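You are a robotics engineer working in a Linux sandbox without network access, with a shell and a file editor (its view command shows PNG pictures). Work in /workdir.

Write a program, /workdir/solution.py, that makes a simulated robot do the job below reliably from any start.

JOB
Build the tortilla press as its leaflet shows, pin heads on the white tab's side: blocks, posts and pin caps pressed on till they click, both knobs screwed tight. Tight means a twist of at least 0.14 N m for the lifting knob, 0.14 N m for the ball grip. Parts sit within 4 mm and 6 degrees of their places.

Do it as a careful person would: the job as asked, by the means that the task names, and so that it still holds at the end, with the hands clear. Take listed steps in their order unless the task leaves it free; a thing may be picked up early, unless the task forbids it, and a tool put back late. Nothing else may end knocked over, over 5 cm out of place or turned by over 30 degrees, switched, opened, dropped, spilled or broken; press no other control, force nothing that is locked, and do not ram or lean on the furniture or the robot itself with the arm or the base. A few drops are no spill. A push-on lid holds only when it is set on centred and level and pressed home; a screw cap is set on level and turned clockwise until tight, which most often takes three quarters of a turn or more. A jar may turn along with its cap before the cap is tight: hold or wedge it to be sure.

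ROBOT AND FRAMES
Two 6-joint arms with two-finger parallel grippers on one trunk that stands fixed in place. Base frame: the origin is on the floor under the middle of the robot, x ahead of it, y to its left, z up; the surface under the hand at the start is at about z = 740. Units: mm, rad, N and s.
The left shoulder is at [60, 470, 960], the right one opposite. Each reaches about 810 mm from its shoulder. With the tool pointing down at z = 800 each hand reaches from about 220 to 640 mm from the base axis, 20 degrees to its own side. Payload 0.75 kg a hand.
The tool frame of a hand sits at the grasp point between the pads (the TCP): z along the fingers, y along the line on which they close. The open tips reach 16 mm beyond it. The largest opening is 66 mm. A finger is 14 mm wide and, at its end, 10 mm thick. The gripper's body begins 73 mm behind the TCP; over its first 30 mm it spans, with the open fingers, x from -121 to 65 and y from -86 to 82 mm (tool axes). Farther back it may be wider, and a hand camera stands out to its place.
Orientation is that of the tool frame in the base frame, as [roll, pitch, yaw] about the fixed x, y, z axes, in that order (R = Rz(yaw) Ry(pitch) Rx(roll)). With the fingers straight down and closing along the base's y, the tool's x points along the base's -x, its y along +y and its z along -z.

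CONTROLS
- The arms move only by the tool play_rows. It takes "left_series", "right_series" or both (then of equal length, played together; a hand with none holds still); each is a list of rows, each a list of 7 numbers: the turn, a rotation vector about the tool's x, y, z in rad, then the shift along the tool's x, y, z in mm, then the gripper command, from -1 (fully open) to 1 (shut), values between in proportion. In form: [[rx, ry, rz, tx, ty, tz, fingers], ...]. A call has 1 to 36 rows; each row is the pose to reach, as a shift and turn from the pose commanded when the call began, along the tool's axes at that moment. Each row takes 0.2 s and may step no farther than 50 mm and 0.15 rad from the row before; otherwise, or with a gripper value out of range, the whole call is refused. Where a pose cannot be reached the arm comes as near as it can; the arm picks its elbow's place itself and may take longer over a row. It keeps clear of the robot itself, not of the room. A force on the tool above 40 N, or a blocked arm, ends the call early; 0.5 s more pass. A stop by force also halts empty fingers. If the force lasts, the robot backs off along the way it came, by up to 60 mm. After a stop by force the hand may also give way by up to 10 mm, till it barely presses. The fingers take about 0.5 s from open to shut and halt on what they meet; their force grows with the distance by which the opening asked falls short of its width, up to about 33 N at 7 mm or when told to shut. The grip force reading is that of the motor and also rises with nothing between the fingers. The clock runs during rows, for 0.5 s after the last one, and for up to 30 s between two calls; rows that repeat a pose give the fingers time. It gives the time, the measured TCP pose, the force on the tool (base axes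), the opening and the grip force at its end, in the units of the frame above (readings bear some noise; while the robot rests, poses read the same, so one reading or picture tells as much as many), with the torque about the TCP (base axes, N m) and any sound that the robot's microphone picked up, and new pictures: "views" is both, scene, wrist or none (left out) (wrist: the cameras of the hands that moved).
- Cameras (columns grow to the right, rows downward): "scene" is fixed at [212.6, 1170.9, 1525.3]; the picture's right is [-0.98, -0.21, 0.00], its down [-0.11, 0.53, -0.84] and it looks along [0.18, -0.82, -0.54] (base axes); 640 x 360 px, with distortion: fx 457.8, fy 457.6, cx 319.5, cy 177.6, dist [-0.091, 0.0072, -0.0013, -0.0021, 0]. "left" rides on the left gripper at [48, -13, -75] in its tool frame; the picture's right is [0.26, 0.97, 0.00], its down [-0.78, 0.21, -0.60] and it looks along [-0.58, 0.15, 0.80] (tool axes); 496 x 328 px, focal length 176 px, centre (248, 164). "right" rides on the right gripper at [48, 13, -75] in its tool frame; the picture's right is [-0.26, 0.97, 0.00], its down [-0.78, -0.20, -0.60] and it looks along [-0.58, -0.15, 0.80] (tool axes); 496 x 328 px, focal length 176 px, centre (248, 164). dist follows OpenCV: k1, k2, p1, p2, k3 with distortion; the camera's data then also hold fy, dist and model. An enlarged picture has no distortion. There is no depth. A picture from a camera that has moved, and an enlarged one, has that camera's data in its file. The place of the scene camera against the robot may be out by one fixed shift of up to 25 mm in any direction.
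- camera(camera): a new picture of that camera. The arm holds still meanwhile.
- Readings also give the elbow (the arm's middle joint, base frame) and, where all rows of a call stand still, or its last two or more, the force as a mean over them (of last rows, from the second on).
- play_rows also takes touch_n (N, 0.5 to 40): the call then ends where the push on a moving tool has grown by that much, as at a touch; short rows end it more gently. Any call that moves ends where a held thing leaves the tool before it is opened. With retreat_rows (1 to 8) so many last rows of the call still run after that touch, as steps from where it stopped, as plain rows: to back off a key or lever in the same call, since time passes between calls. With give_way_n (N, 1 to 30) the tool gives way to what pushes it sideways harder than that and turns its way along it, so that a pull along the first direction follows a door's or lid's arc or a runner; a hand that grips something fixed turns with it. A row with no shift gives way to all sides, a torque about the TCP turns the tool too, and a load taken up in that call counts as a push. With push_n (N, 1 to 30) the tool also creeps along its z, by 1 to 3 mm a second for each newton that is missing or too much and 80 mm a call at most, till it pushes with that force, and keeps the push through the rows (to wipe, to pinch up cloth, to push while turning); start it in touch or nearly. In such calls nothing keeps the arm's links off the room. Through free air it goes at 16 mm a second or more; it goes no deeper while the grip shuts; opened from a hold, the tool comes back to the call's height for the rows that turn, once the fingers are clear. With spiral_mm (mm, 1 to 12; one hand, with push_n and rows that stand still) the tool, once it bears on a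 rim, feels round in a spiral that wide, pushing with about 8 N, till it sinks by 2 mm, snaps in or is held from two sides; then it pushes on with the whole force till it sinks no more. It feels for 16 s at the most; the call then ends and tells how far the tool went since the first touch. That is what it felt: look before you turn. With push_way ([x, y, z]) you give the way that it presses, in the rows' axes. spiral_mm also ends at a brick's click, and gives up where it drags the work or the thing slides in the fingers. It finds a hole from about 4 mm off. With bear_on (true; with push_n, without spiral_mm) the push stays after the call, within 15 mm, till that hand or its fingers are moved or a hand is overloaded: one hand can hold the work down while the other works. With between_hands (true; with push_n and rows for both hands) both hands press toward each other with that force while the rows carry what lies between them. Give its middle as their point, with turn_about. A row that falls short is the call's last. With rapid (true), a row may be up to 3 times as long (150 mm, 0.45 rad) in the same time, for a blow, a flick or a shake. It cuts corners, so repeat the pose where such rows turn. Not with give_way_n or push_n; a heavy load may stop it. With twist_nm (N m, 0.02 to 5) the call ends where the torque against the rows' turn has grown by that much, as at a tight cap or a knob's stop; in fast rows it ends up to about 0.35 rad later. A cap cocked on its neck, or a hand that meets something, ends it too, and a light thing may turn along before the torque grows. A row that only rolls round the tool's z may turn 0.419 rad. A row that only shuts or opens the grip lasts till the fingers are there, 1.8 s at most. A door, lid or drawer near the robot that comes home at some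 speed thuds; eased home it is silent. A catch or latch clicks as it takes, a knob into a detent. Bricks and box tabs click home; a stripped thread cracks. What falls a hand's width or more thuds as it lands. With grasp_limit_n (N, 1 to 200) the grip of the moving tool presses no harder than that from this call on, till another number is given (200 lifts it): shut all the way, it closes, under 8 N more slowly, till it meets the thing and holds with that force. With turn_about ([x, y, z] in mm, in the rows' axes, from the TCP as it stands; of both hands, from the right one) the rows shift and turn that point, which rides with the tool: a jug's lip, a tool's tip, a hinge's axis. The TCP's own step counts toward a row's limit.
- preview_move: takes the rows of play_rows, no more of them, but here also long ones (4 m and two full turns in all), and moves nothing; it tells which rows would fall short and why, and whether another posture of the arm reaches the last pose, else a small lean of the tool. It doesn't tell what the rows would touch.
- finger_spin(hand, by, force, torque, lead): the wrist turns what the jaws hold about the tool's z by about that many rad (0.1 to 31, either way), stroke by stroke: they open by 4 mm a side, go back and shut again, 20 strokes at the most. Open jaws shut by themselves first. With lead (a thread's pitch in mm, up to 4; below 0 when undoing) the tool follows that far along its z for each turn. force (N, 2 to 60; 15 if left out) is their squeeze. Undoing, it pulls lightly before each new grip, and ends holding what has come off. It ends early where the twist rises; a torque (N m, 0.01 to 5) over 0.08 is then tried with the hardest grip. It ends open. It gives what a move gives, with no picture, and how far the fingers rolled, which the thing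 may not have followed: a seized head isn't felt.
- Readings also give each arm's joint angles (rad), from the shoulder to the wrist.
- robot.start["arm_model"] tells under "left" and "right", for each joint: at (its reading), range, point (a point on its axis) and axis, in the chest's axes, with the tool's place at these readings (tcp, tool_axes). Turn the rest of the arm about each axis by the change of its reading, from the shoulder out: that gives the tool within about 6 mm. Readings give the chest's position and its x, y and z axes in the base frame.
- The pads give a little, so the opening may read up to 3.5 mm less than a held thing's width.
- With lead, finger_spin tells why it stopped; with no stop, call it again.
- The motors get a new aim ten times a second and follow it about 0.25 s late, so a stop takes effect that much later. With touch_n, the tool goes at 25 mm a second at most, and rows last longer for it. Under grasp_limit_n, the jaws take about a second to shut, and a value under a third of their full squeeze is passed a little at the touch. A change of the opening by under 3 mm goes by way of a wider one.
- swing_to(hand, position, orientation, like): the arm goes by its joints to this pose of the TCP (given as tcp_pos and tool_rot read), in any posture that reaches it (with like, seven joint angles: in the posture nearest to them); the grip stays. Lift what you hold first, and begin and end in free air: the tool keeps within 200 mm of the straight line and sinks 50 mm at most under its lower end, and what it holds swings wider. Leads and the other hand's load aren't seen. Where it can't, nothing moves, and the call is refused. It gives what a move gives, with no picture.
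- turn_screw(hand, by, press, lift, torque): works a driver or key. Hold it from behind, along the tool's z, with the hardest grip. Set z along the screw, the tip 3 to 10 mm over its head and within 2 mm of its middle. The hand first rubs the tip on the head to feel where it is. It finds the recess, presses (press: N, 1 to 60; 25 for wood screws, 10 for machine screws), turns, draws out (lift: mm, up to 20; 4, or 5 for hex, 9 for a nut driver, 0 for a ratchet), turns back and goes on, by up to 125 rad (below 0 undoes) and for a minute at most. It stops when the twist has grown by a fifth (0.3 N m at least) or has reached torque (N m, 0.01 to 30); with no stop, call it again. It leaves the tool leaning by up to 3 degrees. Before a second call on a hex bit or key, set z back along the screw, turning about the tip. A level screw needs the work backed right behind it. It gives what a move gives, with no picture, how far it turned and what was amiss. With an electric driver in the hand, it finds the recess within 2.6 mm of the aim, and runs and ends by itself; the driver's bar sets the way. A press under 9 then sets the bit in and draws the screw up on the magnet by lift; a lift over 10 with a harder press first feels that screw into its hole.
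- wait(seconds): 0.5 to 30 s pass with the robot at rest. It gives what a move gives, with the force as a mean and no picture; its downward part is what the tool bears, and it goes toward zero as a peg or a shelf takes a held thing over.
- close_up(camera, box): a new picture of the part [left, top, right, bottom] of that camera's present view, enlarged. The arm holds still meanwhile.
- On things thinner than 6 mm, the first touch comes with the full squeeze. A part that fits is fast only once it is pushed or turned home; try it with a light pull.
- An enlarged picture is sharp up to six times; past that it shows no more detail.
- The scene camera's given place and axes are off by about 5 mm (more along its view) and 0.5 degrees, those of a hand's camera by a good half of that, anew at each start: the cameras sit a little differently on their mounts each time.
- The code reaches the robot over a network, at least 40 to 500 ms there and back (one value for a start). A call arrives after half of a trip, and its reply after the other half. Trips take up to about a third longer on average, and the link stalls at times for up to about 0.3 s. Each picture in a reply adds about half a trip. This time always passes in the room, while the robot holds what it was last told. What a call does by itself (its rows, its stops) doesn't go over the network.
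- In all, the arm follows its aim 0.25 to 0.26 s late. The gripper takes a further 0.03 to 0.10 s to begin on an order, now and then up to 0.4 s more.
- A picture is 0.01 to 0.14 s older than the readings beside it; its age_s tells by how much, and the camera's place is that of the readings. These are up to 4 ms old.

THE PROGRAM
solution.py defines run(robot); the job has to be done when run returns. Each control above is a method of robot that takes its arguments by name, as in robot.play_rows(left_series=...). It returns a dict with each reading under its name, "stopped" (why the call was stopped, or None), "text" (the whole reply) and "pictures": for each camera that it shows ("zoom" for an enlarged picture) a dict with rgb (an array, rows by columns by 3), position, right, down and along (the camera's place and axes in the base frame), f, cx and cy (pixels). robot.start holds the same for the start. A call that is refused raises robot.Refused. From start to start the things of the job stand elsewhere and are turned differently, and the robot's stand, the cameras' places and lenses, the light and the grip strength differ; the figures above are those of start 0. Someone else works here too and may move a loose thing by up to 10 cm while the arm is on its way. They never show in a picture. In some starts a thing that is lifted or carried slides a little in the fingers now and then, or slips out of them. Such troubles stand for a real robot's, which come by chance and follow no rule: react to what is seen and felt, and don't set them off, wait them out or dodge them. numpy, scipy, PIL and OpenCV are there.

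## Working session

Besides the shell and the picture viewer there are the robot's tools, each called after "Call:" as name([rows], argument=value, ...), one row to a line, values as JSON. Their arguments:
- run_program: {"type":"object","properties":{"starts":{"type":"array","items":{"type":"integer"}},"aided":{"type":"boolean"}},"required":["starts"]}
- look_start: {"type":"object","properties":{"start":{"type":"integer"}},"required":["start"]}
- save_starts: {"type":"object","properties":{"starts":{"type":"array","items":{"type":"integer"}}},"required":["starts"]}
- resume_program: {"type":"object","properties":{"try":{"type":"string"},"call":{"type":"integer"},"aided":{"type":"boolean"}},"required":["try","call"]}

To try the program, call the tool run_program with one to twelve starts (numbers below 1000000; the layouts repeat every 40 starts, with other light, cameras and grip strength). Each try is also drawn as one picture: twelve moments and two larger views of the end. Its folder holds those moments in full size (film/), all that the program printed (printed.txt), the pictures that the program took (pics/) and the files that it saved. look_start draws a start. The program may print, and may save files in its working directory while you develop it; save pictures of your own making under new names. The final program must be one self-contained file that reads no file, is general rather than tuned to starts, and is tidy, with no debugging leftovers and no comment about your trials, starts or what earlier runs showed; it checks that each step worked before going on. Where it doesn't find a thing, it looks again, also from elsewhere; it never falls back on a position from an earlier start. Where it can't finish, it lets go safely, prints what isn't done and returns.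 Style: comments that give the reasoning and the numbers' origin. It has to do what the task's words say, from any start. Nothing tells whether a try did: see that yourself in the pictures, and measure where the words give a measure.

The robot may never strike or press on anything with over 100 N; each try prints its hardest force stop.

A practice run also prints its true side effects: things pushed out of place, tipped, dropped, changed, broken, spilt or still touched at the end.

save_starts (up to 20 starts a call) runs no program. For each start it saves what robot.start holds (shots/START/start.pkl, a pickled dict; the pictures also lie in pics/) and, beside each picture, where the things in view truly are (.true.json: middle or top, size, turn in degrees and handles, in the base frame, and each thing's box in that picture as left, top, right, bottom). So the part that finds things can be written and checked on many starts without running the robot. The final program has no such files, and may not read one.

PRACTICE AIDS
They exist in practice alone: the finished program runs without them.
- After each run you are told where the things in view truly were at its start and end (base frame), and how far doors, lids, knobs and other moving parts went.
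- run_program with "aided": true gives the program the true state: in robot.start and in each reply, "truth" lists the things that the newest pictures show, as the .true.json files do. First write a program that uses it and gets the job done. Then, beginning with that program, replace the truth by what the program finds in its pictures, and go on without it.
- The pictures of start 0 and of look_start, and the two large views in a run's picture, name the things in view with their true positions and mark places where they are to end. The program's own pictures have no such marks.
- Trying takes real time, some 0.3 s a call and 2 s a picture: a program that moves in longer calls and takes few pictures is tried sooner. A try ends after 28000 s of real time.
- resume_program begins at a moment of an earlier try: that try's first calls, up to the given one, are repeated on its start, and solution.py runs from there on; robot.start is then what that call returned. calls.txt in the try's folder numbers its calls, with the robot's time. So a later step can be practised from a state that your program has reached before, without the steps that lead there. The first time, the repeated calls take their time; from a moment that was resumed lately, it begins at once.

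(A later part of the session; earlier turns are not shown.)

```bash
cd /workdir; cat src/k_job.py
```

```text
# ----------------------------------------------------------------------------------------------
# The job, in the leaflet's order
# ----------------------------------------------------------------------------------------------
FIRM = 22.0      # in N. Blocks and posts click at 4 to 12 N; a hand presses with nearly 4 N for each mm.
LET_GO = 18.0    # once its tip is in the last hole, a held pin binds; it is let go so many mm short of home


class Job:
    def __init__(self, robot):
        self.world = World(robot)
        self.hands, self.finder, self.link = Hands(self.world), Finder(self.world), self.world.link
        self.planner, self.base = self.hands.planner, self.finder.base
        # The parts that have clicked home, by their seat; pins that are home and knobs that are tight.
        self.uprights, self.caps, self.fast = {}, {}, set()
        self.surveyed = self.pressed = self.straight = self.upset = False
        self.lost, self.slides = [], 0

    def to_do(self):
        """The steps that are not done yet: what each is called, its method and its arguments."""
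        steps = [(self.surveyed, "find the parts", self.survey)]
        steps += [(k in self.uprights, f"press {kind} {k % 2 + 1} on", self.upright, k) for k, (kind, _) in enumerate(UPRIGHT_SEATS)]
        steps += [(self.fitted("disc"), "lay the disc in", self.disc),
                  (self.fitted("plate"), "lay the plate on", self.plate),
                  (self.fitted("long pin") in self.fast, "push the long pin in", self.pin, "plate"),
                  (self.fitted("knob") in self.fast, "screw the lifting knob tight", self.knob, "knob", "plate"),
                  (self.fitted("lever"), "lay the lever between the posts", self.lever),
                  (self.fitted("short pin") in self.fast, "push the short pin in", self.pin, "lever")]
        steps += [(len(self.caps) > k, f"press cap {k + 1} on", self.cap) for k in range(2)]
        steps += [(self.fitted("ball") in self.fast, "screw the ball grip tight", self.knob, "ball", "lever"),
                  (self.pressed and not self.clicks_short(), "make sure of the blocks and posts", self.press_again),
                  (self.straight, "set plate and lever straight", self.finish)]
        return [step for done, *step in steps if not done]

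    def run(self):
        failures = collections.Counter()
        while self.to_do():
            name, step, *arguments = self.to_do()[0]
            if failures[name] >= 8:
                break
            try:
                if self.upset:
                    self.recover()
                elif self.clicks_short():
                    self.press_again()
                else:
                    step(*arguments)
            except Exception as trouble:
                print(f"{name}: {trouble}")
                failures[name] += 1
                self.upset, lost = True, getattr(trouble, "lost", None)
                self.lost += [lost] * (lost not in (None, *self.lost))
                for arm in self.world.arms:
                    arm.setbacks += [arm.pose] * int(arm.pose[2, 3] < TABLE + 150)

    def stand_clear(self):
        for arm in sorted(self.world.arms, key=lambda arm: arm.pose[2, 3]):
            try:
                self.hands.withdraw(arm)
                if arm.load:
                    self.hands.set_down(arm, self.planner.aside(arm, []))
                self.world.park(arm)
            except Exception as trouble:
                print(f"clearing the {arm.side} hand: {trouble}")

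    def survey(self):
        self.finder.survey()
        self.surveyed = True

    # Getting over troubles
    def recover(self):
        """Frees both hands and finds out where everything is now."""
        world, hands = self.world, self.hands
        for arm in world.arms:
            hands.withdraw(arm)
        for arm in world.arms:
            if arm.load:
                hands.see_load(arm)
                # What isn't where it was may be anywhere within 100 mm.
                hands.set_down(arm, self.planner.aside(arm, [(thing.middle, thing.shape.reach + 100) for thing in self.lost]))
        while self.lost:
            thing = self.lost[0]
            if thing in world.things and not self.pinned(thing) and not self.look_again(thing):
                self.fast.discard(thing)
                self.caps = {kind: cap for kind, cap in self.caps.items() if cap is not thing}
                self.finder.lose(thing)
            self.lost.pop(0)
        if self.surveyed:
            self.finder.search(fallen=True)
            self.review()
        self.upset = False

    def look_again(self, thing):
        """Whether a thing shows near its old place from some other side. What was dropped may lie
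        any way, and is searched for anew."""
        lowest = apply(thing.pose, thing.shape.corners)[:, 2].min()
        for heading in (0, 110, -110) if thing.holder or lowest < TABLE + 5 else ():
            arm = self.world.overlook(thing.middle, 130 + thing.shape.reach, self.world.arms, heading)
            thing.loosen([3, 3, 1], [0.5, 0.5, 3])
            if arm and thing.holder:
                self.hands.see_work(arm, thing.holder, touched=True)
            if arm and self.world.see(arm, thing):
                return True
            if not thing.holder:
                break
        return False

    def review(self):
        """Looks at the press from above: at how plate and lever lie on it, and whether a pin that has
        no cap yet has crept out."""
        self.mount()
        arm = self.world.overlook(self.base.middle + 30 * Z, 240, self.world.arms)
        if arm is None:
            raise Trouble("no camera gets above the press")
        self.hands.see_work(arm, self.base, touched=True)
        for part in filter(None, map(self.fitted, HINGED)):
            # One that is pinned and doesn't show is taken to be askew.
            for pose in [part.place.value] + [HINGED[part.kind].seat @ swung(part.kind, degrees) for degrees in (0, 3)]:
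                lay(part, pose)
                shake(part)
                if self.world.see(arm, part):
                    break
            else:
                if not self.pinned(part):
                    raise Trouble(f"the {part.kind} is not where it was", lost=part)
        for pin in [pin for pin in self.fast if pin.kind in PIN_LENGTH and pin.kind not in self.caps]:
            if self.gap_at_head(arm, pin) > 4:
                self.fast.remove(pin)
        return arm

    def gap_at_head(self, arm, pin):
        """How far a pin on the press is from home; nan if it doesn't show anywhere along its holes."""
        world, seat, slack = self.world, PIN_SEATS[pin.kind], spread_of([0.5, 0.3, 4], [0.4, 0.5, 0.1])
        places = [seat @ shift(0, 0.8, -gap) for gap in range(1, 50, 8)]

        def found_near(place):
            """A few edges fit anywhere, also where the head would be sunk in the wood."""
            pin.place.reset(place, slack)
            return world.see(arm, pin) and (inv(seat) @ pin.place.value)[2, 3] < 2.5

        if not found_near(places[0]):
            pin.place.reset(places[0], slack)
            poses = [self.base.pose @ place for place in places]
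            picture = arm.shoot(np.vstack([apply(pose, pin.shape.corners) for pose in poses]), 5)
            _, fit = world.best_of(arm, pin, pin.shape, picture, [(pose, world.expect(arm, pin)[2]) for pose in poses])
            along = (inv(poses[0]) @ arm.eye @ fit.pose)[2, 3]
            if fit.support < least_support(pin) or not found_near(places[0] @ shift(z=along)):
                pin.place.reset(places[0], slack)
                return np.nan
        return -(inv(seat) @ pin.place.value)[2, 3]

    def clicks_short(self):
        return self.link.clicks < len(self.uprights) + len(self.caps)

    def mount(self):
        """Blocks and posts count as pieces of the base and help to find it, unless one may be loose."""
        parts, self.base.shape = list(self.uprights.values()), SHAPES["base"]
        self.world.things = [thing for thing in self.world.things if thing not in parts] + parts * self.clicks_short()
        for part in parts * (not self.clicks_short()):
            self.base.shape = self.base.shape.joined(part.shape, part.place.value)

    def press_again(self):
        """Presses on posts and blocks till what has popped loose is back, or at the end on each of them,
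        since the microphone can miss a pop. The posts come first: a knock has most leverage on them."""
        hands, world, link, popped = self.hands, self.world, self.link, self.clicks_short()
        for k in (1 + popped) * sorted(self.uprights, reverse=True):
            part, seat, arm = self.uprights[k], self.uprights[k].place.value, self.review()
            part.place.reset(seat, spread_of([0.5, 0.5, 3], [2, 6, 2]))
            if popped and not (self.pinned(part) or world.see(arm, part)) and world.in_sight(arm, part) > 120:
                del self.uprights[k]
                part.ride_on(None)
                raise Trouble(f"a {part.kind} has come off", lost=part)
            part.place.reset(seat, 0 * np.eye(6))
            try:
                prod = self.planner.prod(part, part.pose, world.arms)
            except Trouble:
                continue
            past, before = hands.reach(prod, self.base, -Z), link.snaps
            for distance in (4, 7):
                if link.snaps == before and prod.arm.force[2] < FIRM:
                    prod.arm.glide(past(distance), 20)
            hands.rise(prod.arm)
            if popped and not self.clicks_short():
                break
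        if popped or not self.clicks_short():
            unexplained, link.clicks = self.clicks_short(), len(self.uprights) + len(self.caps)
            self.pressed, arm = not popped, self.review()
            for cap in self.caps.values() if unexplained else ():
                hands.spot(arm, cap)

    # The parts
    def loose(self, kind):
        """The parts of a kind that are not on the press yet, the nearest first."""
        parts = [part for part in self.world.all(kind) if part.root is not self.base]
        return sorted(parts, key=lambda part: np.linalg.norm(part.middle - self.base.middle))

    def fitted(self, kind):
        return next((part for part in self.world.all(kind) if part.root is self.base), None)

    def pinned(self, part):
        """Whether a pin or its thread keeps a part on the press."""
        pin = {"plate": "long pin", "block": "long pin", "lever": "short pin", "post": "short pin"}.get(part.kind)
        return self.fitted(pin) is not None or part.turned > 2 * np.pi

    def bring(self, kind, host, seat):
        part = self.loose(kind)[0]
        return self.hands.fetch(part, host, self.planner.puts(part, host.pose @ seat, 40 * Z))

    def offset(self, kind, point):
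        """How far a point of the plate or the lever is from its place."""
        return apply(inv(HINGED[kind].seat) @ self.fitted(kind).place.value, point) - point

    # Steps 2 to 4, and 7
    def upright(self, k):
        hands, base, (kind, seat) = self.hands, self.base, UPRIGHT_SEATS[k]
        arm, seat = self.bring(kind, base, seat)
        fitting, before, down = Fitting(arm, base, seat, DOWEL), self.link.snaps, False
        hands.line_up(fitting)
        try:
            hands.enter(fitting, 6)
            for short in (-4.5, -7.5):
                if self.link.snaps == before and arm.force[2] < FIRM:
                    arm.glide(fitting.tool(short), 20)
            if self.link.snaps == before:
                hands.look_at(fitting, touched=True)
                # The microphone can miss a click. The count is one short then, so all are pressed again.
                down = fitting.short() < 2 and arm.force[2] > 18
        finally:
            if arm.load and (down or self.link.snaps > before):
                self.uprights[k], fitting.part.holder, arm.held, arm.load = fitting.part, base, None, None
                fitting.part.place.reset(seat, 0 * np.eye(6))
                self.mount()
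        if k not in self.uprights:
            raise Trouble(f"the {kind} doesn't click home")
        arm.set_fingers(arm.gap + 8)
        hands.rise(arm)

    def disc(self):
        hands, base = self.hands, self.base
        arm, seat = self.bring("disc", base, DISC_SEAT)
        fitting = Fitting(arm, base, seat, 3)
        hands.line_up(fitting)
        arm.close_in(fitting.tool(7), fitting.way, 0.9, fitting.nose, tries=4)
        arm.glide(fitting.tool(-1), 20)
        # The recess is only 1.3 mm wider than the disc: rubbed round in it, the disc drops in.
        hands.rub(fitting, 9 * [-1.5], ring(2.2, 8)[:, :2])
        hands.leave(fitting)
        if np.linalg.norm(fitting.miss()[:2]) > 2.5:
            fitting.part.ride_on(None)
            raise Trouble("the disc is not in its recess")

    def plate(self):
        hands, base = self.hands, self.base
        arm, seat = self.bring("plate", base, PLATE_SEAT)
        # The plate's back edge is only 4 mm from the blocks, so it comes down farther from them.
        fitting = Fitting(arm, base, seat, 24, HINGED["plate"].hole)
        fitting.aside = np.array([-14.0, 0])
        hands.line_up(fitting, 45)
        fitting.aside = np.array([-1.5, 0])
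        hands.enter(fitting, 8, (3, 1.5), sway=2.5)
        hands.lay_down(fitting)

    def lever(self):
        hands, base = self.hands, self.base
        self.straighten("plate", 2.5)
        arm, seat = self.bring("lever", base, LEVER_SEAT)
        fitting = Fitting(arm, base, seat, 25, HINGED["lever"].hole)
        hands.line_up(fitting)
        hands.enter(fitting, 10, (3, 1))
        hands.lay_down(fitting)

    def straighten(self, kind, across, along=np.inf):
        """Brings the tail of the plate or the lever within so many mm of its place across the press,
        and its hole along the press. Fingers that are far from the hole set it straightest."""
        part, (_, hole, tail, _) = self.fitted(kind), HINGED[kind]
        for _ in range(3):
            off = self.offset(kind, hole)[0]
            if abs(off) < along and abs(self.offset(kind, tail)[1]) < across:
                return
            take = cheapest(Hold(take.cost - take.grip.cost / 2 + 200 / abs(take.grip.pose[0, 3] - hole[0]), take.arm, take.grip)
                            for take in self.planner.takes(part))
            if take.arm is None:
                raise Trouble(f"no hand can take hold of the {kind}")
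            self.hands.centre(part, take, -off * (abs(off) > along / 2))

    # Steps 5 and 8
    def pin(self, hinged):
        kind = HINGED[hinged].pin
        if not self.fitted(kind):
            # The hand has to be as far out as the pin is long. That is at the end of its reach if the tab faces away.
            task = Placing(self.planner, self.loose(kind)[0], PIN_SEATS[kind] @ shift(z=-LET_GO), (LET_GO - PIN_LENGTH[kind] - 8) * Y)
            if self.slide_press([task]):
                return
            # The pin's tip is chamfered by 1.3 mm and has 0.85 mm of play in each hole.
            self.straighten(hinged, 5, 1.6)
            self.thread(task, self.offset(hinged, HINGED[hinged].hole)[0])
        if not self.clicks_short():
            self.push_home(self.fitted(kind))
            self.review()
            self.fast.add(self.fitted(kind))

    def thread(self, task, offset):
        """Leads a pin through its three holes. offset is how far the middle one lies off along x."""
        hands, base, pin = self.hands, self.base, task.part
        home, length = PIN_SEATS[pin.kind], PIN_LENGTH[pin.kind]
        arm, seat = hands.fetch(pin, base, task.puts(base.pose))
        fitting = Fitting(arm, base, seat @ shift(z=LET_GO), length, (0, 0, length), Z)
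        hands.line_up(fitting)
        hands.enter(fitting, 8, (2, 2))
        aside, wiggles = fitting.aside, list(ring(1.8, 7, 0, 14 * np.pi / 3)[:, :2])
        middle, short = np.clip(offset, -0.8, 0.8) * seat[0, :2], fitting.short()

        def leave():
            pin.holder = base
            pin.place.reset(home @ shift(0, 0.8, -short), spread_of([0.5, 0.3, 2], [0.4, 0.5, 0.1]))

        def far_enough():
            """If something has popped loose, it goes only as far as it must to lie safely."""
            return 2 * LET_GO if self.clicks_short() else LET_GO + 3

        try:
            while short > far_enough():
                arm.glide(fitting.tool(max(short - 11, LET_GO)), 20)
                hands.see_work(arm, base, touched=True)
                before, short = short, fitting.short()
                fitting.aside = (aside + middle) * short / length
                if short > max(before - 5, far_enough()):
                    if not wiggles:
                        raise Trouble(f"the {pin.kind} sticks")
                    fitting.aside = fitting.aside + wiggles.pop()
                    arm.glide(fitting.tool(short + 4), 20)
                    short = fitting.short()
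        except Trouble:
            # A pin that slips from the fingers now stays in its holes.
            if not arm.held:
                leave()
            raise
        hands.let_go(arm, base, 6)
        leave()
        hands.rise(arm)

    def push_home(self, pin):
        """With the shut fingers, and gently: 3 N sideways can pop a post off."""
        hands, base, seat = self.hands, self.base, PIN_SEATS[pin.kind]
        for tries in range(4):
            short = -(inv(seat) @ pin.place.value)[2, 3]
            prod = self.planner.prod(pin, base.pose @ seat, self.world.arms)
            prod.pose = prod.pose @ shift(z=-short)
            arm, past = prod.arm, hands.reach(prod, base, Y)
            arm.glide(past(short + 0.5 + tries), 20)
            arm.glide(past(short - 12))
            pin.place.value = seat
            hands.rise(arm, 40)
            arm.opening = 50.0
            hands.rise(arm, 20)
            if self.find_pin(arm, pin) < 2.5:
                return
        raise Trouble(f"the {pin.kind} doesn't go home")

    def find_pin(self, arm, pin):
        """The gap at a pin's head, seen from where the hand is or else from other sides."""
        head = apply(self.base.pose @ PIN_SEATS[pin.kind], -HEAD * Z)
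        others = (self.world.overlook(head, 170, self.world.arms, heading) for heading in (0, 110, -110))
        for arm in filter(None, itertools.chain([arm], others)):
            self.hands.see_work(arm, self.base, touched=True)
            gap = self.gap_at_head(arm, pin)
            if np.isfinite(gap):
                return gap
        pin.ride_on(None)
        raise Trouble(f"the {pin.kind} is not in its holes", lost=pin)

    # Steps 6 and 10
    def knob(self, kind, hinged):
        hands, host, seat, height = self.hands, self.fitted(hinged), shift(*STUDS[kind]), PITCH * THREADS[kind]
        if not self.fitted(kind):
            if kind == "knob":
                # Askew, the plate would leave the fingers no room beside the posts.
                self.straighten(hinged, 3.5)
            elif self.slide_press(self.crowning()):
                return
            arm, turned = self.bring(kind, host, seat)
            fitting = Fitting(arm, host, turned, STUD)
            hands.line_up(fitting)
            hands.enter(fitting, 6)
            # It stays on only if it bears on the thread's start when it is let go.
            for past in (1.5, 2.5, 3.5):
                arm.glide(fitting.tool(height - past), 20)
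                if fitting.short() > height - past + 1.2 and arm.force[2] > 5:
                    break
            hands.let_go(arm, host, 9)
            fitting.part.turned = 0.0
            hands.rise(arm)
            shake(host)
        part = self.fitted(kind)
        part.place.reset(seat @ shift(z=max(height - PITCH * part.turned / (2 * np.pi), 0)), spread_of([0.3, 0.3, 1.5], 0.1))
        try:
            arm = hands.screw(part)
        finally:
            shake(host)
        part.place.reset(seat @ shift(z=1), spread_of([0.3, 0.3, 2.5], 0.1))
        hands.rise(arm)
        hands.see_work(arm, host, touched=True)
        hands.spot(arm, part)
        if part.place.value[2, 3] > seat[2, 3] + 3:
            raise Trouble(f"the {kind} is stiff but not down")
        self.fast.add(part)
        self.review()

    def crowning(self):
        return [Placing(self.planner, ball, LEVER_SEAT @ shift(*LEVER_STUD), 40 * Z) for ball in self.loose("ball")]

    # Step 9
    def slide_press(self, tasks):
        """Slides the press to where the hands can do the first of these tasks, and tells whether it did.
        That shakes its parts, so the step begins anew. After two slides it is tried as the press stands."""
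        plan = self.planner.slide(self.base, tasks) if self.slides < 2 else None
        self.slides = self.slides + 1 if plan else 0
        if plan is None:
            return False
        prods, way, hemmed_in = plan
        rims = np.vstack([apply(pose, PRESS_RIM[:, :3]) for pose in way])
        fingers_on_way = [(hand(0), pose @ prod.grip.pose) for pose in way for prod in prods]
        for part in [part for kind in GRIPS for part in self.loose(kind)]:
            room = min(self.world.distances([part])(rims).min(), gap_between(part.shape, part.pose, fingers_on_way, 15))
            if part in hemmed_in or room < 15 and not part.holder:
                self.hands.move_aside(part, [(pose[:3, 3], 185) for pose in way[::4]])
        for prod in prods:
            prod.pose = self.base.pose
        self.hands.slide(self.base, prods, way)
        self.review()
        if np.linalg.norm(difference(self.base.pose, way[-1]) * [1, 1, 0, 0, 0, 150]) < 15:
            self.slides = 2
        return True

    def cap(self):
        hands, base, cap = self.hands, self.base, self.loose("cap")[0]
        # Askew, they would leave the fingers no room beside the long pin's end.
        self.straighten("plate", 3.5)
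        self.straighten("lever", 4.5)
        # The pin that lies best between the arms comes first.
        pins = sorted((self.fitted(kind) for kind in PIN_LENGTH if kind not in self.caps), key=lambda pin: abs(pin.middle[1]))
        tasks = [Capping(self.planner, pin, part) for pin, part in zip(pins, self.loose("cap"))]
        if self.slide_press(tasks + self.crowning()):
            return
        pin, kind = pins[0], pins[0].kind
        clicks = self.link.most = self.link.clicks
        arm, seat = hands.fetch(cap, base, tasks[0].puts(base.pose))
        # The pin lies 0.8 mm under the holes' middle. The cap goes 9 mm onto it, but the pin can give way
        # by 2.5 mm: the other hand stays that far from its head, or it would pop the post off.
        fitting, on = Fitting(arm, base, moved(seat, -0.8 * Z), 9 - 2.5), False
        hands.line_up(fitting)
        prod = self.planner.prod(pin, base.pose @ PIN_SEATS[kind], [self.world.other(arm)], [(hand(21), fitting.tool(0))])
        backer, past = prod.arm, hands.reach(prod, base, Y, alone=False)
        try:
            backer.glide(past(-2.5), 20)
            hands.enter(fitting, 5, (1.6, 1.6))
            on = self.pinch(fitting, backer, past, clicks)
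        finally:
            # Drawn off again, a cap that may be on would take the pin and the post along.
            if arm.load and (on or self.link.most > clicks):
                self.caps[kind] = cap
                cap.holder, arm.held, arm.load = base, None, None
                cap.place.reset(fitting.seat, spread_of(0.7, 0.5))
                arm.set_fingers(arm.gap + 6)
            backer.glide(past(-14))
            hands.rise(backer)
        if kind not in self.caps:
            raise Trouble(f"the cap doesn't click onto the {kind}")
        hands.rise(arm)

    def pinch(self, fitting, backer, past, clicks):
        """Both hands lean on the pin harder and harder, till there are more clicks than before. Tells
        whether the cap is on. Till it clicks, mostly under 4 N, it stands 4 mm farther out; the hands
        share that, so that neither cap nor head bears on the wood."""
        arm, link, snaps, ahead, out = fitting.arm, self.link, self.link.snaps, -1.5, 0.0
        for force in (2, 3, 4, 6, 9, 13, 17, 21):
            # After a pop, a snap may be the post's, so the cap gets enough to be sure.
            if link.most > clicks or link.snaps > snaps and force > 13:
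                break
            link.play({arm: arm.leaning(fitting.tool(1), force * fitting.way),
                       backer: backer.leaning(past(ahead), -force * fitting.way, yielding=True)})
            out = (backer.pose - past(0))[:3, 3] @ fitting.way
            ahead = min(ahead + np.clip(0.7 * (out - 2), -1.5, 1.5), 1.5)
        # If no click was heard, the hands' distance tells: it is 9 mm more with the cap stuck on the pin's tip.
        on = link.snaps > snaps or fitting.short() + out < 5
        link.play({each: each.leaning(each.pose, 0 * X, yielding=True) for each in (arm, backer)})
        return on

    def finish(self):
        """Plate and lever can swing by some degrees on their pins. The lever lies on the plate, so
        it is set straight last."""
        for kind in HINGED:
            self.review()
            self.straighten(kind, 2.5)
        self.review()
        for kind in HINGED:
            if abs(self.offset(kind, HINGED[kind].tail)[1]) > 3.5:
                raise Trouble(f"the {kind} doesn't stay straight")
        self.straight = True


def run(robot):
    job = Job(robot)
    try:
        job.run()
    finally:
        job.stand_clear()
    if job.link.cracked:
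        print("Something cracked on the way.")
    print("Not done: " + "; ".join(name for name, *_ in job.to_do()) if job.to_do() else "The tortilla press is built.")
```

```bash
cd /workdir; cat src/a_geom.py src/b_parts.py
```

```text
import collections
import contextlib
import copy
import functools
import itertools
import re

import cv2
import numpy as np
from scipy.spatial import ConvexHull

# ----------------------------------------------------------------------------------------------
# Poses: 4 x 4 matrices, in mm and rad
# ----------------------------------------------------------------------------------------------
X, Y, Z = np.eye(3)
DEG = np.pi / 180


def unit(v):
    v = np.asarray(v, float)
    return v / np.maximum(np.linalg.norm(v, axis=-1, keepdims=True), 1e-12)


def rot(vector):
    return cv2.Rodrigues(np.asarray(vector, float))[0]


def rotvec(R):
    w = np.array([R[2, 1] - R[1, 2], R[0, 2] - R[2, 0], R[1, 0] - R[0, 1]]) / 2
    sin, cos = np.linalg.norm(w), (np.trace(R[:3, :3]) - 1) / 2
    if cos < -0.99:
        return cv2.Rodrigues(np.ascontiguousarray(R[:3, :3]))[0].ravel()
    return w * (np.arctan2(sin, cos) / sin if sin > 1e-9 else 1.0)


def frame(R=None, p=(0, 0, 0)):
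    T = np.eye(4)
    if R is not None:
        T[:3, :3] = R
    T[:3, 3] = p
    return T


def shift(x=0.0, y=0.0, z=0.0):
    return frame(None, (x, y, z))


def turn(vector):
    return frame(rot(vector))


def inv(T):
    return frame(T[:3, :3].T, -T[:3, :3].T @ T[:3, 3])


def apply(T, points):
    return np.asarray(points, float) @ T[:3, :3].T + T[:3, 3]


def moved(T, vector):
    """T shifted along the axes of the frame that it is given in."""
    return frame(T[:3, :3], T[:3, 3] + vector)


def square(R):
    u, _, vt = np.linalg.svd(np.asarray(R, float))
    return u @ vt


def between(A, B, share):
    return frame(A[:3, :3] @ rot(share * rotvec(A[:3, :3].T @ B[:3, :3])),
                 A[:3, 3] + share * (B[:3, 3] - A[:3, 3]))


def difference(A, B):
    """Shift and turn that take A to B, along the outer axes."""
    return np.r_[B[:3, 3] - A[:3, 3], rotvec(B[:3, :3] @ A[:3, :3].T)]


def wrap(angle, period=2 * np.pi):
    return (angle + period / 2) % period - period / 2


def yaw_of(T):
    return np.arctan2(T[1, 0] - T[0, 1], T[0, 0] + T[1, 1])


# ----------------------------------------------------------------------------------------------
# Shapes: unions of convex pieces, with extra lines for holes and recesses
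# ----------------------------------------------------------------------------------------------
class Piece:
    """The convex hull of some corners, grown by a radius that rounds its edges."""

    def __init__(self, corners, radius=0.0, colour=None, creases=True):
        corners = np.asarray(corners, float)
        hull = ConvexHull(corners)
        normals = hull.equations[:, :3]
        edges = []
        for face, (triangle, neighbours) in enumerate(zip(hull.simplices, hull.neighbors)):
            for k, other in enumerate(neighbours):
                if other > face and normals[face] @ normals[other] < 0.99999:
                    edges.append((triangle[k - 1], triangle[k - 2], face, other))
        a, b, first, second = np.array(edges).T
        self.corners, self.radius, self.colour, self.creases = corners[hull.vertices], radius, colour, creases
        self.starts, self.ends = corners[a], corners[b]
        self.first, self.second = normals[first], normals[second]
        self.sharp = creases & (np.sum(self.first * self.second, 1) < 0.5)
        planes = np.unique(hull.equations.round(5) + 0.0, axis=0)
        self.normals, self.offsets = planes[:, :3], radius - planes[:, 3]
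        self.low, self.high = corners.min(0) - radius, corners.max(0) + radius
        self.middle = (self.low + self.high) / 2
        self.reach = np.linalg.norm(corners - self.middle, axis=1).max() + radius

    def distance(self, points):
        """Distance outside the piece (a lower bound beside its edges), negative inside."""
        return (points @ self.normals.T - self.offsets).max(-1)

    def hides(self, points, eye, grow):
        """Whether the line of sight from each point to the eye runs through the piece."""
        room = self.offsets + grow - points @ self.normals.T
        rate = (eye - points) @ self.normals.T
        with np.errstate(divide="ignore", invalid="ignore"):
            at = room / rate
        enters = np.where(rate < 0, at, 0).max(1).clip(0)
        leaves = np.where(rate >= 0, at, 1).min(1).clip(None, 1)
        return enters < leaves


def box(x, y, z, radius=0.0, colour=None, creases=True):
    spans = [(low + radius, high - radius) for low, high in (x, y, z)]
    return Piece(list(itertools.product(*spans)), radius, colour, creases)


def ring(radius, count=32, first=0.0, last=2 * np.pi):
    angles = np.linspace(first, last, count + 1)
    return radius * np.c_[np.cos(angles), np.sin(angles), np.zeros(count + 1)]


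def lathe(profile, place=np.eye(4), colour=None, sides=24, radius=0.0, creases=True):
    """A body of revolution about the z of place, from (radius, z) pairs."""
    # 1.006: a polygon of 24 sides is on average that much narrower than its circle.
    corners = np.vstack([ring(1.006 * r, sides)[:-1] + z * Z for r, z in profile])
    return Piece(apply(place, corners), radius, colour, creases)


class Shape:
    def __init__(self, pieces, lines=(), margin=-0.3, true_from=-np.inf):
        """lines: (points of a polyline, normal of the face that it is drawn on).
        margin: how far round itself it spoils the edges of things behind it.
        true_from: the z from which on its edges are those of the real thing."""
        self.pieces, self.lines, self.margin, self.true_from = list(pieces), list(lines), margin, true_from
        self.corners = np.vstack([piece.corners for piece in self.pieces])
        self.middle = (self.corners.min(0) + self.corners.max(0)) / 2
        self.reach = np.linalg.norm(self.corners - self.middle, axis=1).max()

    def joined(self, other, pose):
        """This shape with another one fixed to it."""
        pieces = [Piece(apply(pose, piece.corners), piece.radius, piece.colour, piece.creases) for piece in other.pieces]
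        lines = [(apply(pose, points), pose[:3, :3] @ normal) for points, normal in other.lines]
        return Shape(self.pieces + pieces, self.lines + lines)

    def distance(self, points, enough=40.0):
        """The least distance of some points from the shape, or enough."""
        for piece in self.pieces:
            near = ((points > piece.low - enough) & (points < piece.high + enough)).all(1)
            if near.any():
                enough = min(enough, piece.distance(points[near]).min())
        return enough

    def skin(self):
        """Points along all edges, for checks of clearance; closer together on small pieces."""
        points = []
        for piece in self.pieces:
            for start, end in zip(piece.starts, piece.ends):
                count = int(np.linalg.norm(end - start) / np.clip(piece.reach / 8, 5, 12)) + 2
                points.append(np.linspace(start, end, count))
        points = np.vstack(points)
        return points[np.unique(np.round(points / 2.5), axis=0, return_index=True)[1]]

    def hides(self, points, eye, owners=-1):
        """Which points the shape hides from an eye. No piece hides the points that it owns."""
        hidden = np.zeros(len(points), bool)
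        ways = unit(points - eye)
        for index, piece in enumerate(self.pieces):
            near = np.linalg.norm(np.cross(ways, piece.middle - eye), axis=1) < piece.reach + self.margin + 1
            near &= ~hidden & (owners != index)
            if near.any():
                hidden[near] = piece.hides(points[near], eye, self.margin)
        return hidden

    def edges(self, eye):
        """The edges that face an eye: starts, ends, the way out of the outline (0 for an inner
        edge) and the index of the piece (-1 for a drawn line)."""
        found = []
        for index, piece in enumerate(self.pieces):
            sight = eye - piece.starts
            a, b = np.sum(piece.first * sight, 1), np.sum(piece.second * sight, 1)
            outline = (a > 0) != (b > 0)
            # An inner edge beside a face seen at a grazing angle merges with the outline.
            inner = piece.sharp & (np.minimum(a, b) > 0.1 * np.linalg.norm(sight, axis=1))
            take = outline | inner
            starts, ends = piece.starts[take], piece.ends[take]
            mean = unit(piece.first[take] + piece.second[take])
            out = unit(np.cross(ends - starts, sight[take]))
            out *= np.where(np.sum(out * mean, 1) < 0, -1, 1)[:, None] * outline[take, None]
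            lift = piece.radius * np.where(outline[take, None], out, mean)
            found.append((starts + lift, ends + lift, out, np.full(len(out), index)))
        for points, normal in self.lines:
            if unit(eye - points[0]) @ normal > 0.15:
                count = len(points) - 1
                found.append((points[:-1], points[1:], np.zeros((count, 3)), np.full(count, -1)))
        return [np.concatenate(column) for column in zip(*found)]
# ----------------------------------------------------------------------------------------------
# The kit. Sizes are measured from close pictures of the parts. All parts that stand have their
# origin in the middle of their foot; on the press, x runs from the hinge to the posts and the
# white tab lies towards -y. Pins and caps have z along the way in which the pins go in.
# ----------------------------------------------------------------------------------------------
TABLE = 740.0
ACROSS = turn(-np.pi / 2 * X)        # lays z along +y
HALF_TURN = turn(np.pi * Z)
DOWN = np.diag([-1.0, 1.0, -1.0])    # a tool that points down and closes along y
FEET = 2.0                           # the base's board stands this far above the table
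DECK = 20.0                          # the base's top
DOWEL, STUD = 10.5, 11.5             # how far dowels and studs stand out
AXLE_X = 92.0                        # both pins lie this far from the middle
HINGE_ROW, POST_ROW = 30.0, 19.0     # the dowel rows' distances from the middle line
HINGE_HOLE, POST_HOLE = 12.0, 50.0   # the holes' heights in block and post
HEAD = 12.0                          # a pin head's length
PIN_LENGTH = {"long pin": 86.0, "short pin": 64.0}
PLATE_STUD, LEVER_STUD = np.array([40.0, -51.9, 18.0]), np.array([-97.3, 0.0, 20.0])
STUDS = {"knob": PLATE_STUD, "ball": LEVER_STUD}
THREADS = {"knob": 6, "ball": 4}     # each slips onto its stud till it is so many turns from home
PITCH = 1.0
LEVER_HOLE = 102.5
BALL = 24.5                          # the height of the ball's middle above the foot of its neck
# Where the parts belong on the base. A cap sits 1 mm from the block or post.
UPRIGHT_SEATS = [(kind, shift(end * AXLE_X, side * row, DECK))
                 for kind, end, row in (("block", -1, HINGE_ROW), ("post", 1, POST_ROW)) for side in (1, -1)]
DISC_SEAT, PLATE_SEAT, LEVER_SEAT = shift(z=17), shift(z=22), shift(AXLE_X - LEVER_HOLE, 0, 60)
# Plate and lever: their seat, their hole, their tail (which swings farthest), and their pin.
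Hinged = collections.namedtuple("Hinged", "seat hole tail pin")
HINGED = {"plate": Hinged(PLATE_SEAT, -AXLE_X * X, 60 * X, "long pin"),
          "lever": Hinged(LEVER_SEAT, LEVER_HOLE * X, -100 * X, "short pin")}
PIN_SEATS = {"long pin": shift(-AXLE_X, -HINGE_ROW - 8, DECK + HINGE_HOLE) @ ACROSS,
             "short pin": shift(AXLE_X, -POST_ROW - 8, DECK + POST_HOLE) @ ACROSS}
CAP_SEATS = {kind: PIN_SEATS[kind] @ shift(z=length - 9) for kind, length in PIN_LENGTH.items()}


def swung(kind, degrees):
    """A swing of the plate or the lever round its hole. The pins' play allows about 3 degrees."""
    return shift(*HINGED[kind].hole) @ turn(degrees * DEG * Z) @ shift(*-HINGED[kind].hole)


def cross_hole(x, z, half_width, radius=4.85):
    return [(apply(shift(x, side * half_width, z) @ ACROSS, ring(radius, 16)), side * Y) for side in (1, -1)]


def slab(outline, half_width, radius, colour):
    """An outline of (x, z) pairs, drawn out along y."""
    return Piece([(x, side * (half_width - radius), z) for x, z in outline for side in (1, -1)], radius, colour)


def arc(x, z, radius, first, last):
    return [(x + a, z + b) for a, b, _ in ring(radius, 8, first * DEG, last * DEG)]


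def stud(foot):
    return lathe([(3, -1), (3, STUD)], shift(*foot), "steel", 12, creases=False)


def base_shape():
    dowels = [lathe([(3, -1), (3, 8.4), (1.8, DOWEL)], shift(end * AXLE_X + along, side * row, DECK), "dowel", 12,
                    creases=False)
              for end, row in ((-1, HINGE_ROW), (1, POST_ROW)) for side in (1, -1) for along in (12, -12)]
    return Shape([box((-115, 115), (-75, 75), (0, DECK), 1, "dark")] + dowels)


def upright_shape(height, hole):
    dowel_holes = [(ring(4, 16) + along * X, -Z) for along in (12, -12)]
    return Shape([box((-20, 20), (-8, 8), (0, height), 1.2, "oak")], cross_hole(0, hole, 8) + dowel_holes)


def disc_shape():
    return Shape([lathe([(64, 0), (64, 4)], colour="white", sides=48), box((-11, 11), (-95, -62), (0, 3.6), 0, "white"),
                  box((-11, 11), (-96.5, -81.3), (0, 22), 1.5, "white")])


def plate_shape():
    tongue = slab(arc(-AXLE_X, 10, 8.2, 90, 270) + [(-67, 1.8), (-67, 18.2)], 21, 0, "dark")
    return Shape([box((-68.8, 68.8), (-70, 70), (0, 17.8), 2.2, "dark"), box((-39.6, 39.6), (-14.85, 14.85), (17, 37.6), 0.8, "oak"),
                  tongue, stud(PLATE_STUD)], cross_hole(-AXLE_X, 10, 21))


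def lever_shape():
    bar = slab(arc(LEVER_HOLE, 10, 9.9, -90, 90) + [(-112.2, 0.1), (-112.2, 19.9)], 9.9, 0, "oak")
    return Shape([bar, stud(LEVER_STUD)], cross_hole(LEVER_HOLE, 10, 10))


def pin_shape(length):
    """Bright steel mirrors what is round it, so it has no colour to go by."""
    return Shape([lathe([(8, -HEAD), (8.5, 0.5 - HEAD), (8.5, -0.5), (8, 0)], creases=False),
                  lathe([(4, -1), (4, length - 2), (2.7, length)], sides=16, creases=False)],
                 [(ring(8.2, 24) - HEAD * Z, -Z), (ring(8.2, 24), Z)])


def cap_shape():
    return Shape([lathe([(7, 0), (8, 1), (8, 14), (7, 15)], colour="red")],
                 [(ring(4.6, 16), -Z), (ring(7, 24), -Z), (ring(7, 24) + 15 * Z, Z)])


def knob_shape():
    return Shape([lathe([(12.35, 0), (12.35, 18.7), (11.15, 20)], colour="black")], [(ring(11.2, 24) + 20 * Z, Z)])


def ball_shape():
    ball = [(15 * np.sin(a), BALL - 15 * np.cos(a)) for a in np.linspace(0.4, np.pi - 0.01, 12)]
    return Shape([lathe(ball, colour="green", creases=False), lathe([(9, 0), (9, 14)], colour="green")])


def rest_shape():
    bars = [box((-68, 0), (y - 3.75, y + 3.75), (5, 17), 0.5, "wood") for y in (-25.8, 12.3)]
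    return Shape([box((-68, 68), (-55, 55), (0, 6), 1, "wood"), box((2, 68), (-7.5, 8), (5, 12.5), 0.5, "wood")] + bars)


def finger_pieces(gap):
    """The fingers' outline, fitted to pictures from the hands' own cameras. Each row is a cross
    section: z, x from and to, inner and outer face beyond the opening."""
    blade = [(16, -2, 8, 0, 2), (-20, -14.7, 15, 3.5, 19), (-60, -29, 23, 7.5, 38)]
    root = [(-22, -15, 17, 5, 18), (-50, -30, 30, 9, 32), (-73, -32, 32, 9, 45)]
    return [Piece([(x, side * (gap / 2 + y), z) for z, *spans in sections for x in spans[:2] for y in spans[2:]],
                  colour="black", creases=False) for sections in (blade, root) for side in (1, -1)]


@functools.lru_cache(None)
def fingers(gap):
    return Shape(finger_pieces(gap), margin=0.8, true_from=-8)


# Behind the fingers: the rail, the hand's camera, the box on the hand's back, and the wrist.
HAND_BODY = [box((-35, 35), (-86, 86), (-108, -73)), box((35, 68), (-28, 28), (-105, -68)),
             box((-121, -35), (-26, 26), (-152, -92)), box((-38, 38), (-38, 38), (-235, -108))]


@functools.lru_cache(None)
def hand(gap):
    pads = [box((-7, 7), sorted([side * gap / 2, side * (gap / 2 + 10)]), (-8, 16)) for side in (1, -1)]
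    return Shape(finger_pieces(gap) + pads + HAND_BODY, margin=3)


@functools.lru_cache(None)
def palm(gap):
    """All but the fingertips, with the space between the fingers: what stands there gets caught."""
    web = [(x, side * (gap / 2 + y), z) for z, half, y in ((-26, 17, 22), (-73, 32, 45))
           for x in (half, -half) for side in (1, -1)]
    return Shape([Piece(web)] + HAND_BODY)


SHAPES = {"base": base_shape(), "block": upright_shape(26, HINGE_HOLE), "post": upright_shape(65, POST_HOLE),
          "disc": disc_shape(), "plate": plate_shape(), "lever": lever_shape(), "cap": cap_shape(),
          "knob": knob_shape(), "ball": ball_shape(), "rest": rest_shape(),
          **{kind: pin_shape(length) for kind, length in PIN_LENGTH.items()}}
# In N, from the parts' sizes; the soft arm sinks by 2.5 mm for each.
WEIGHTS = {"plate": 3.0, "disc": 0.6, "lever": 0.6, "long pin": 0.5, "short pin": 0.4, "post": 0.3}
ROUND, UPRIGHTS = ("knob", "ball", "cap", *PIN_LENGTH), ("block", "post")


def lays_of(kind):
    """The ways in which a part can lie on the table, with its middle over the origin. The first is
    the usual one. A pin rests on its head and its tip, a fallen ball on its neck's rim."""
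    tips = {"block": [0 * X, 90 * X, 90 * Y, 180 * X], "post": [0 * X, 90 * X, 90 * Y, 180 * X],
            "knob": [0 * X, 90 * X, 180 * X], "ball": [0 * X, 75.5 * X], "cap": [-90 * X, 0 * X, 180 * X],
            "long pin": [-93 * X], "short pin": [-94 * X]}.get(kind, [0 * X])
    shape, lays = SHAPES[kind], []
    for R in map(rot, np.array(tips) * DEG):
        lowest = min((piece.corners @ R[2]).min() - piece.radius for piece in shape.pieces)
        lays.append(frame(R, (*-(R @ shape.middle)[:2], TABLE + FEET * (kind == "base") - lowest)))
    return lays


LAYS = {kind: lays_of(kind) for kind in SHAPES}


def likenesses(kind, pose):
    """The poses in which a part looks the same. A round one that lies has the first with its x level."""
    if kind in ROUND and abs(pose[2, 2]) < 0.9:
        pose = pose @ turn(np.arctan2(pose[2, 0], -pose[2, 1]) * Z)
    count = 24 if kind in ROUND else 2 if kind in UPRIGHTS else 1
    return pose @ np.array([turn(2 * np.pi * k / count * Z) for k in range(count)])
```

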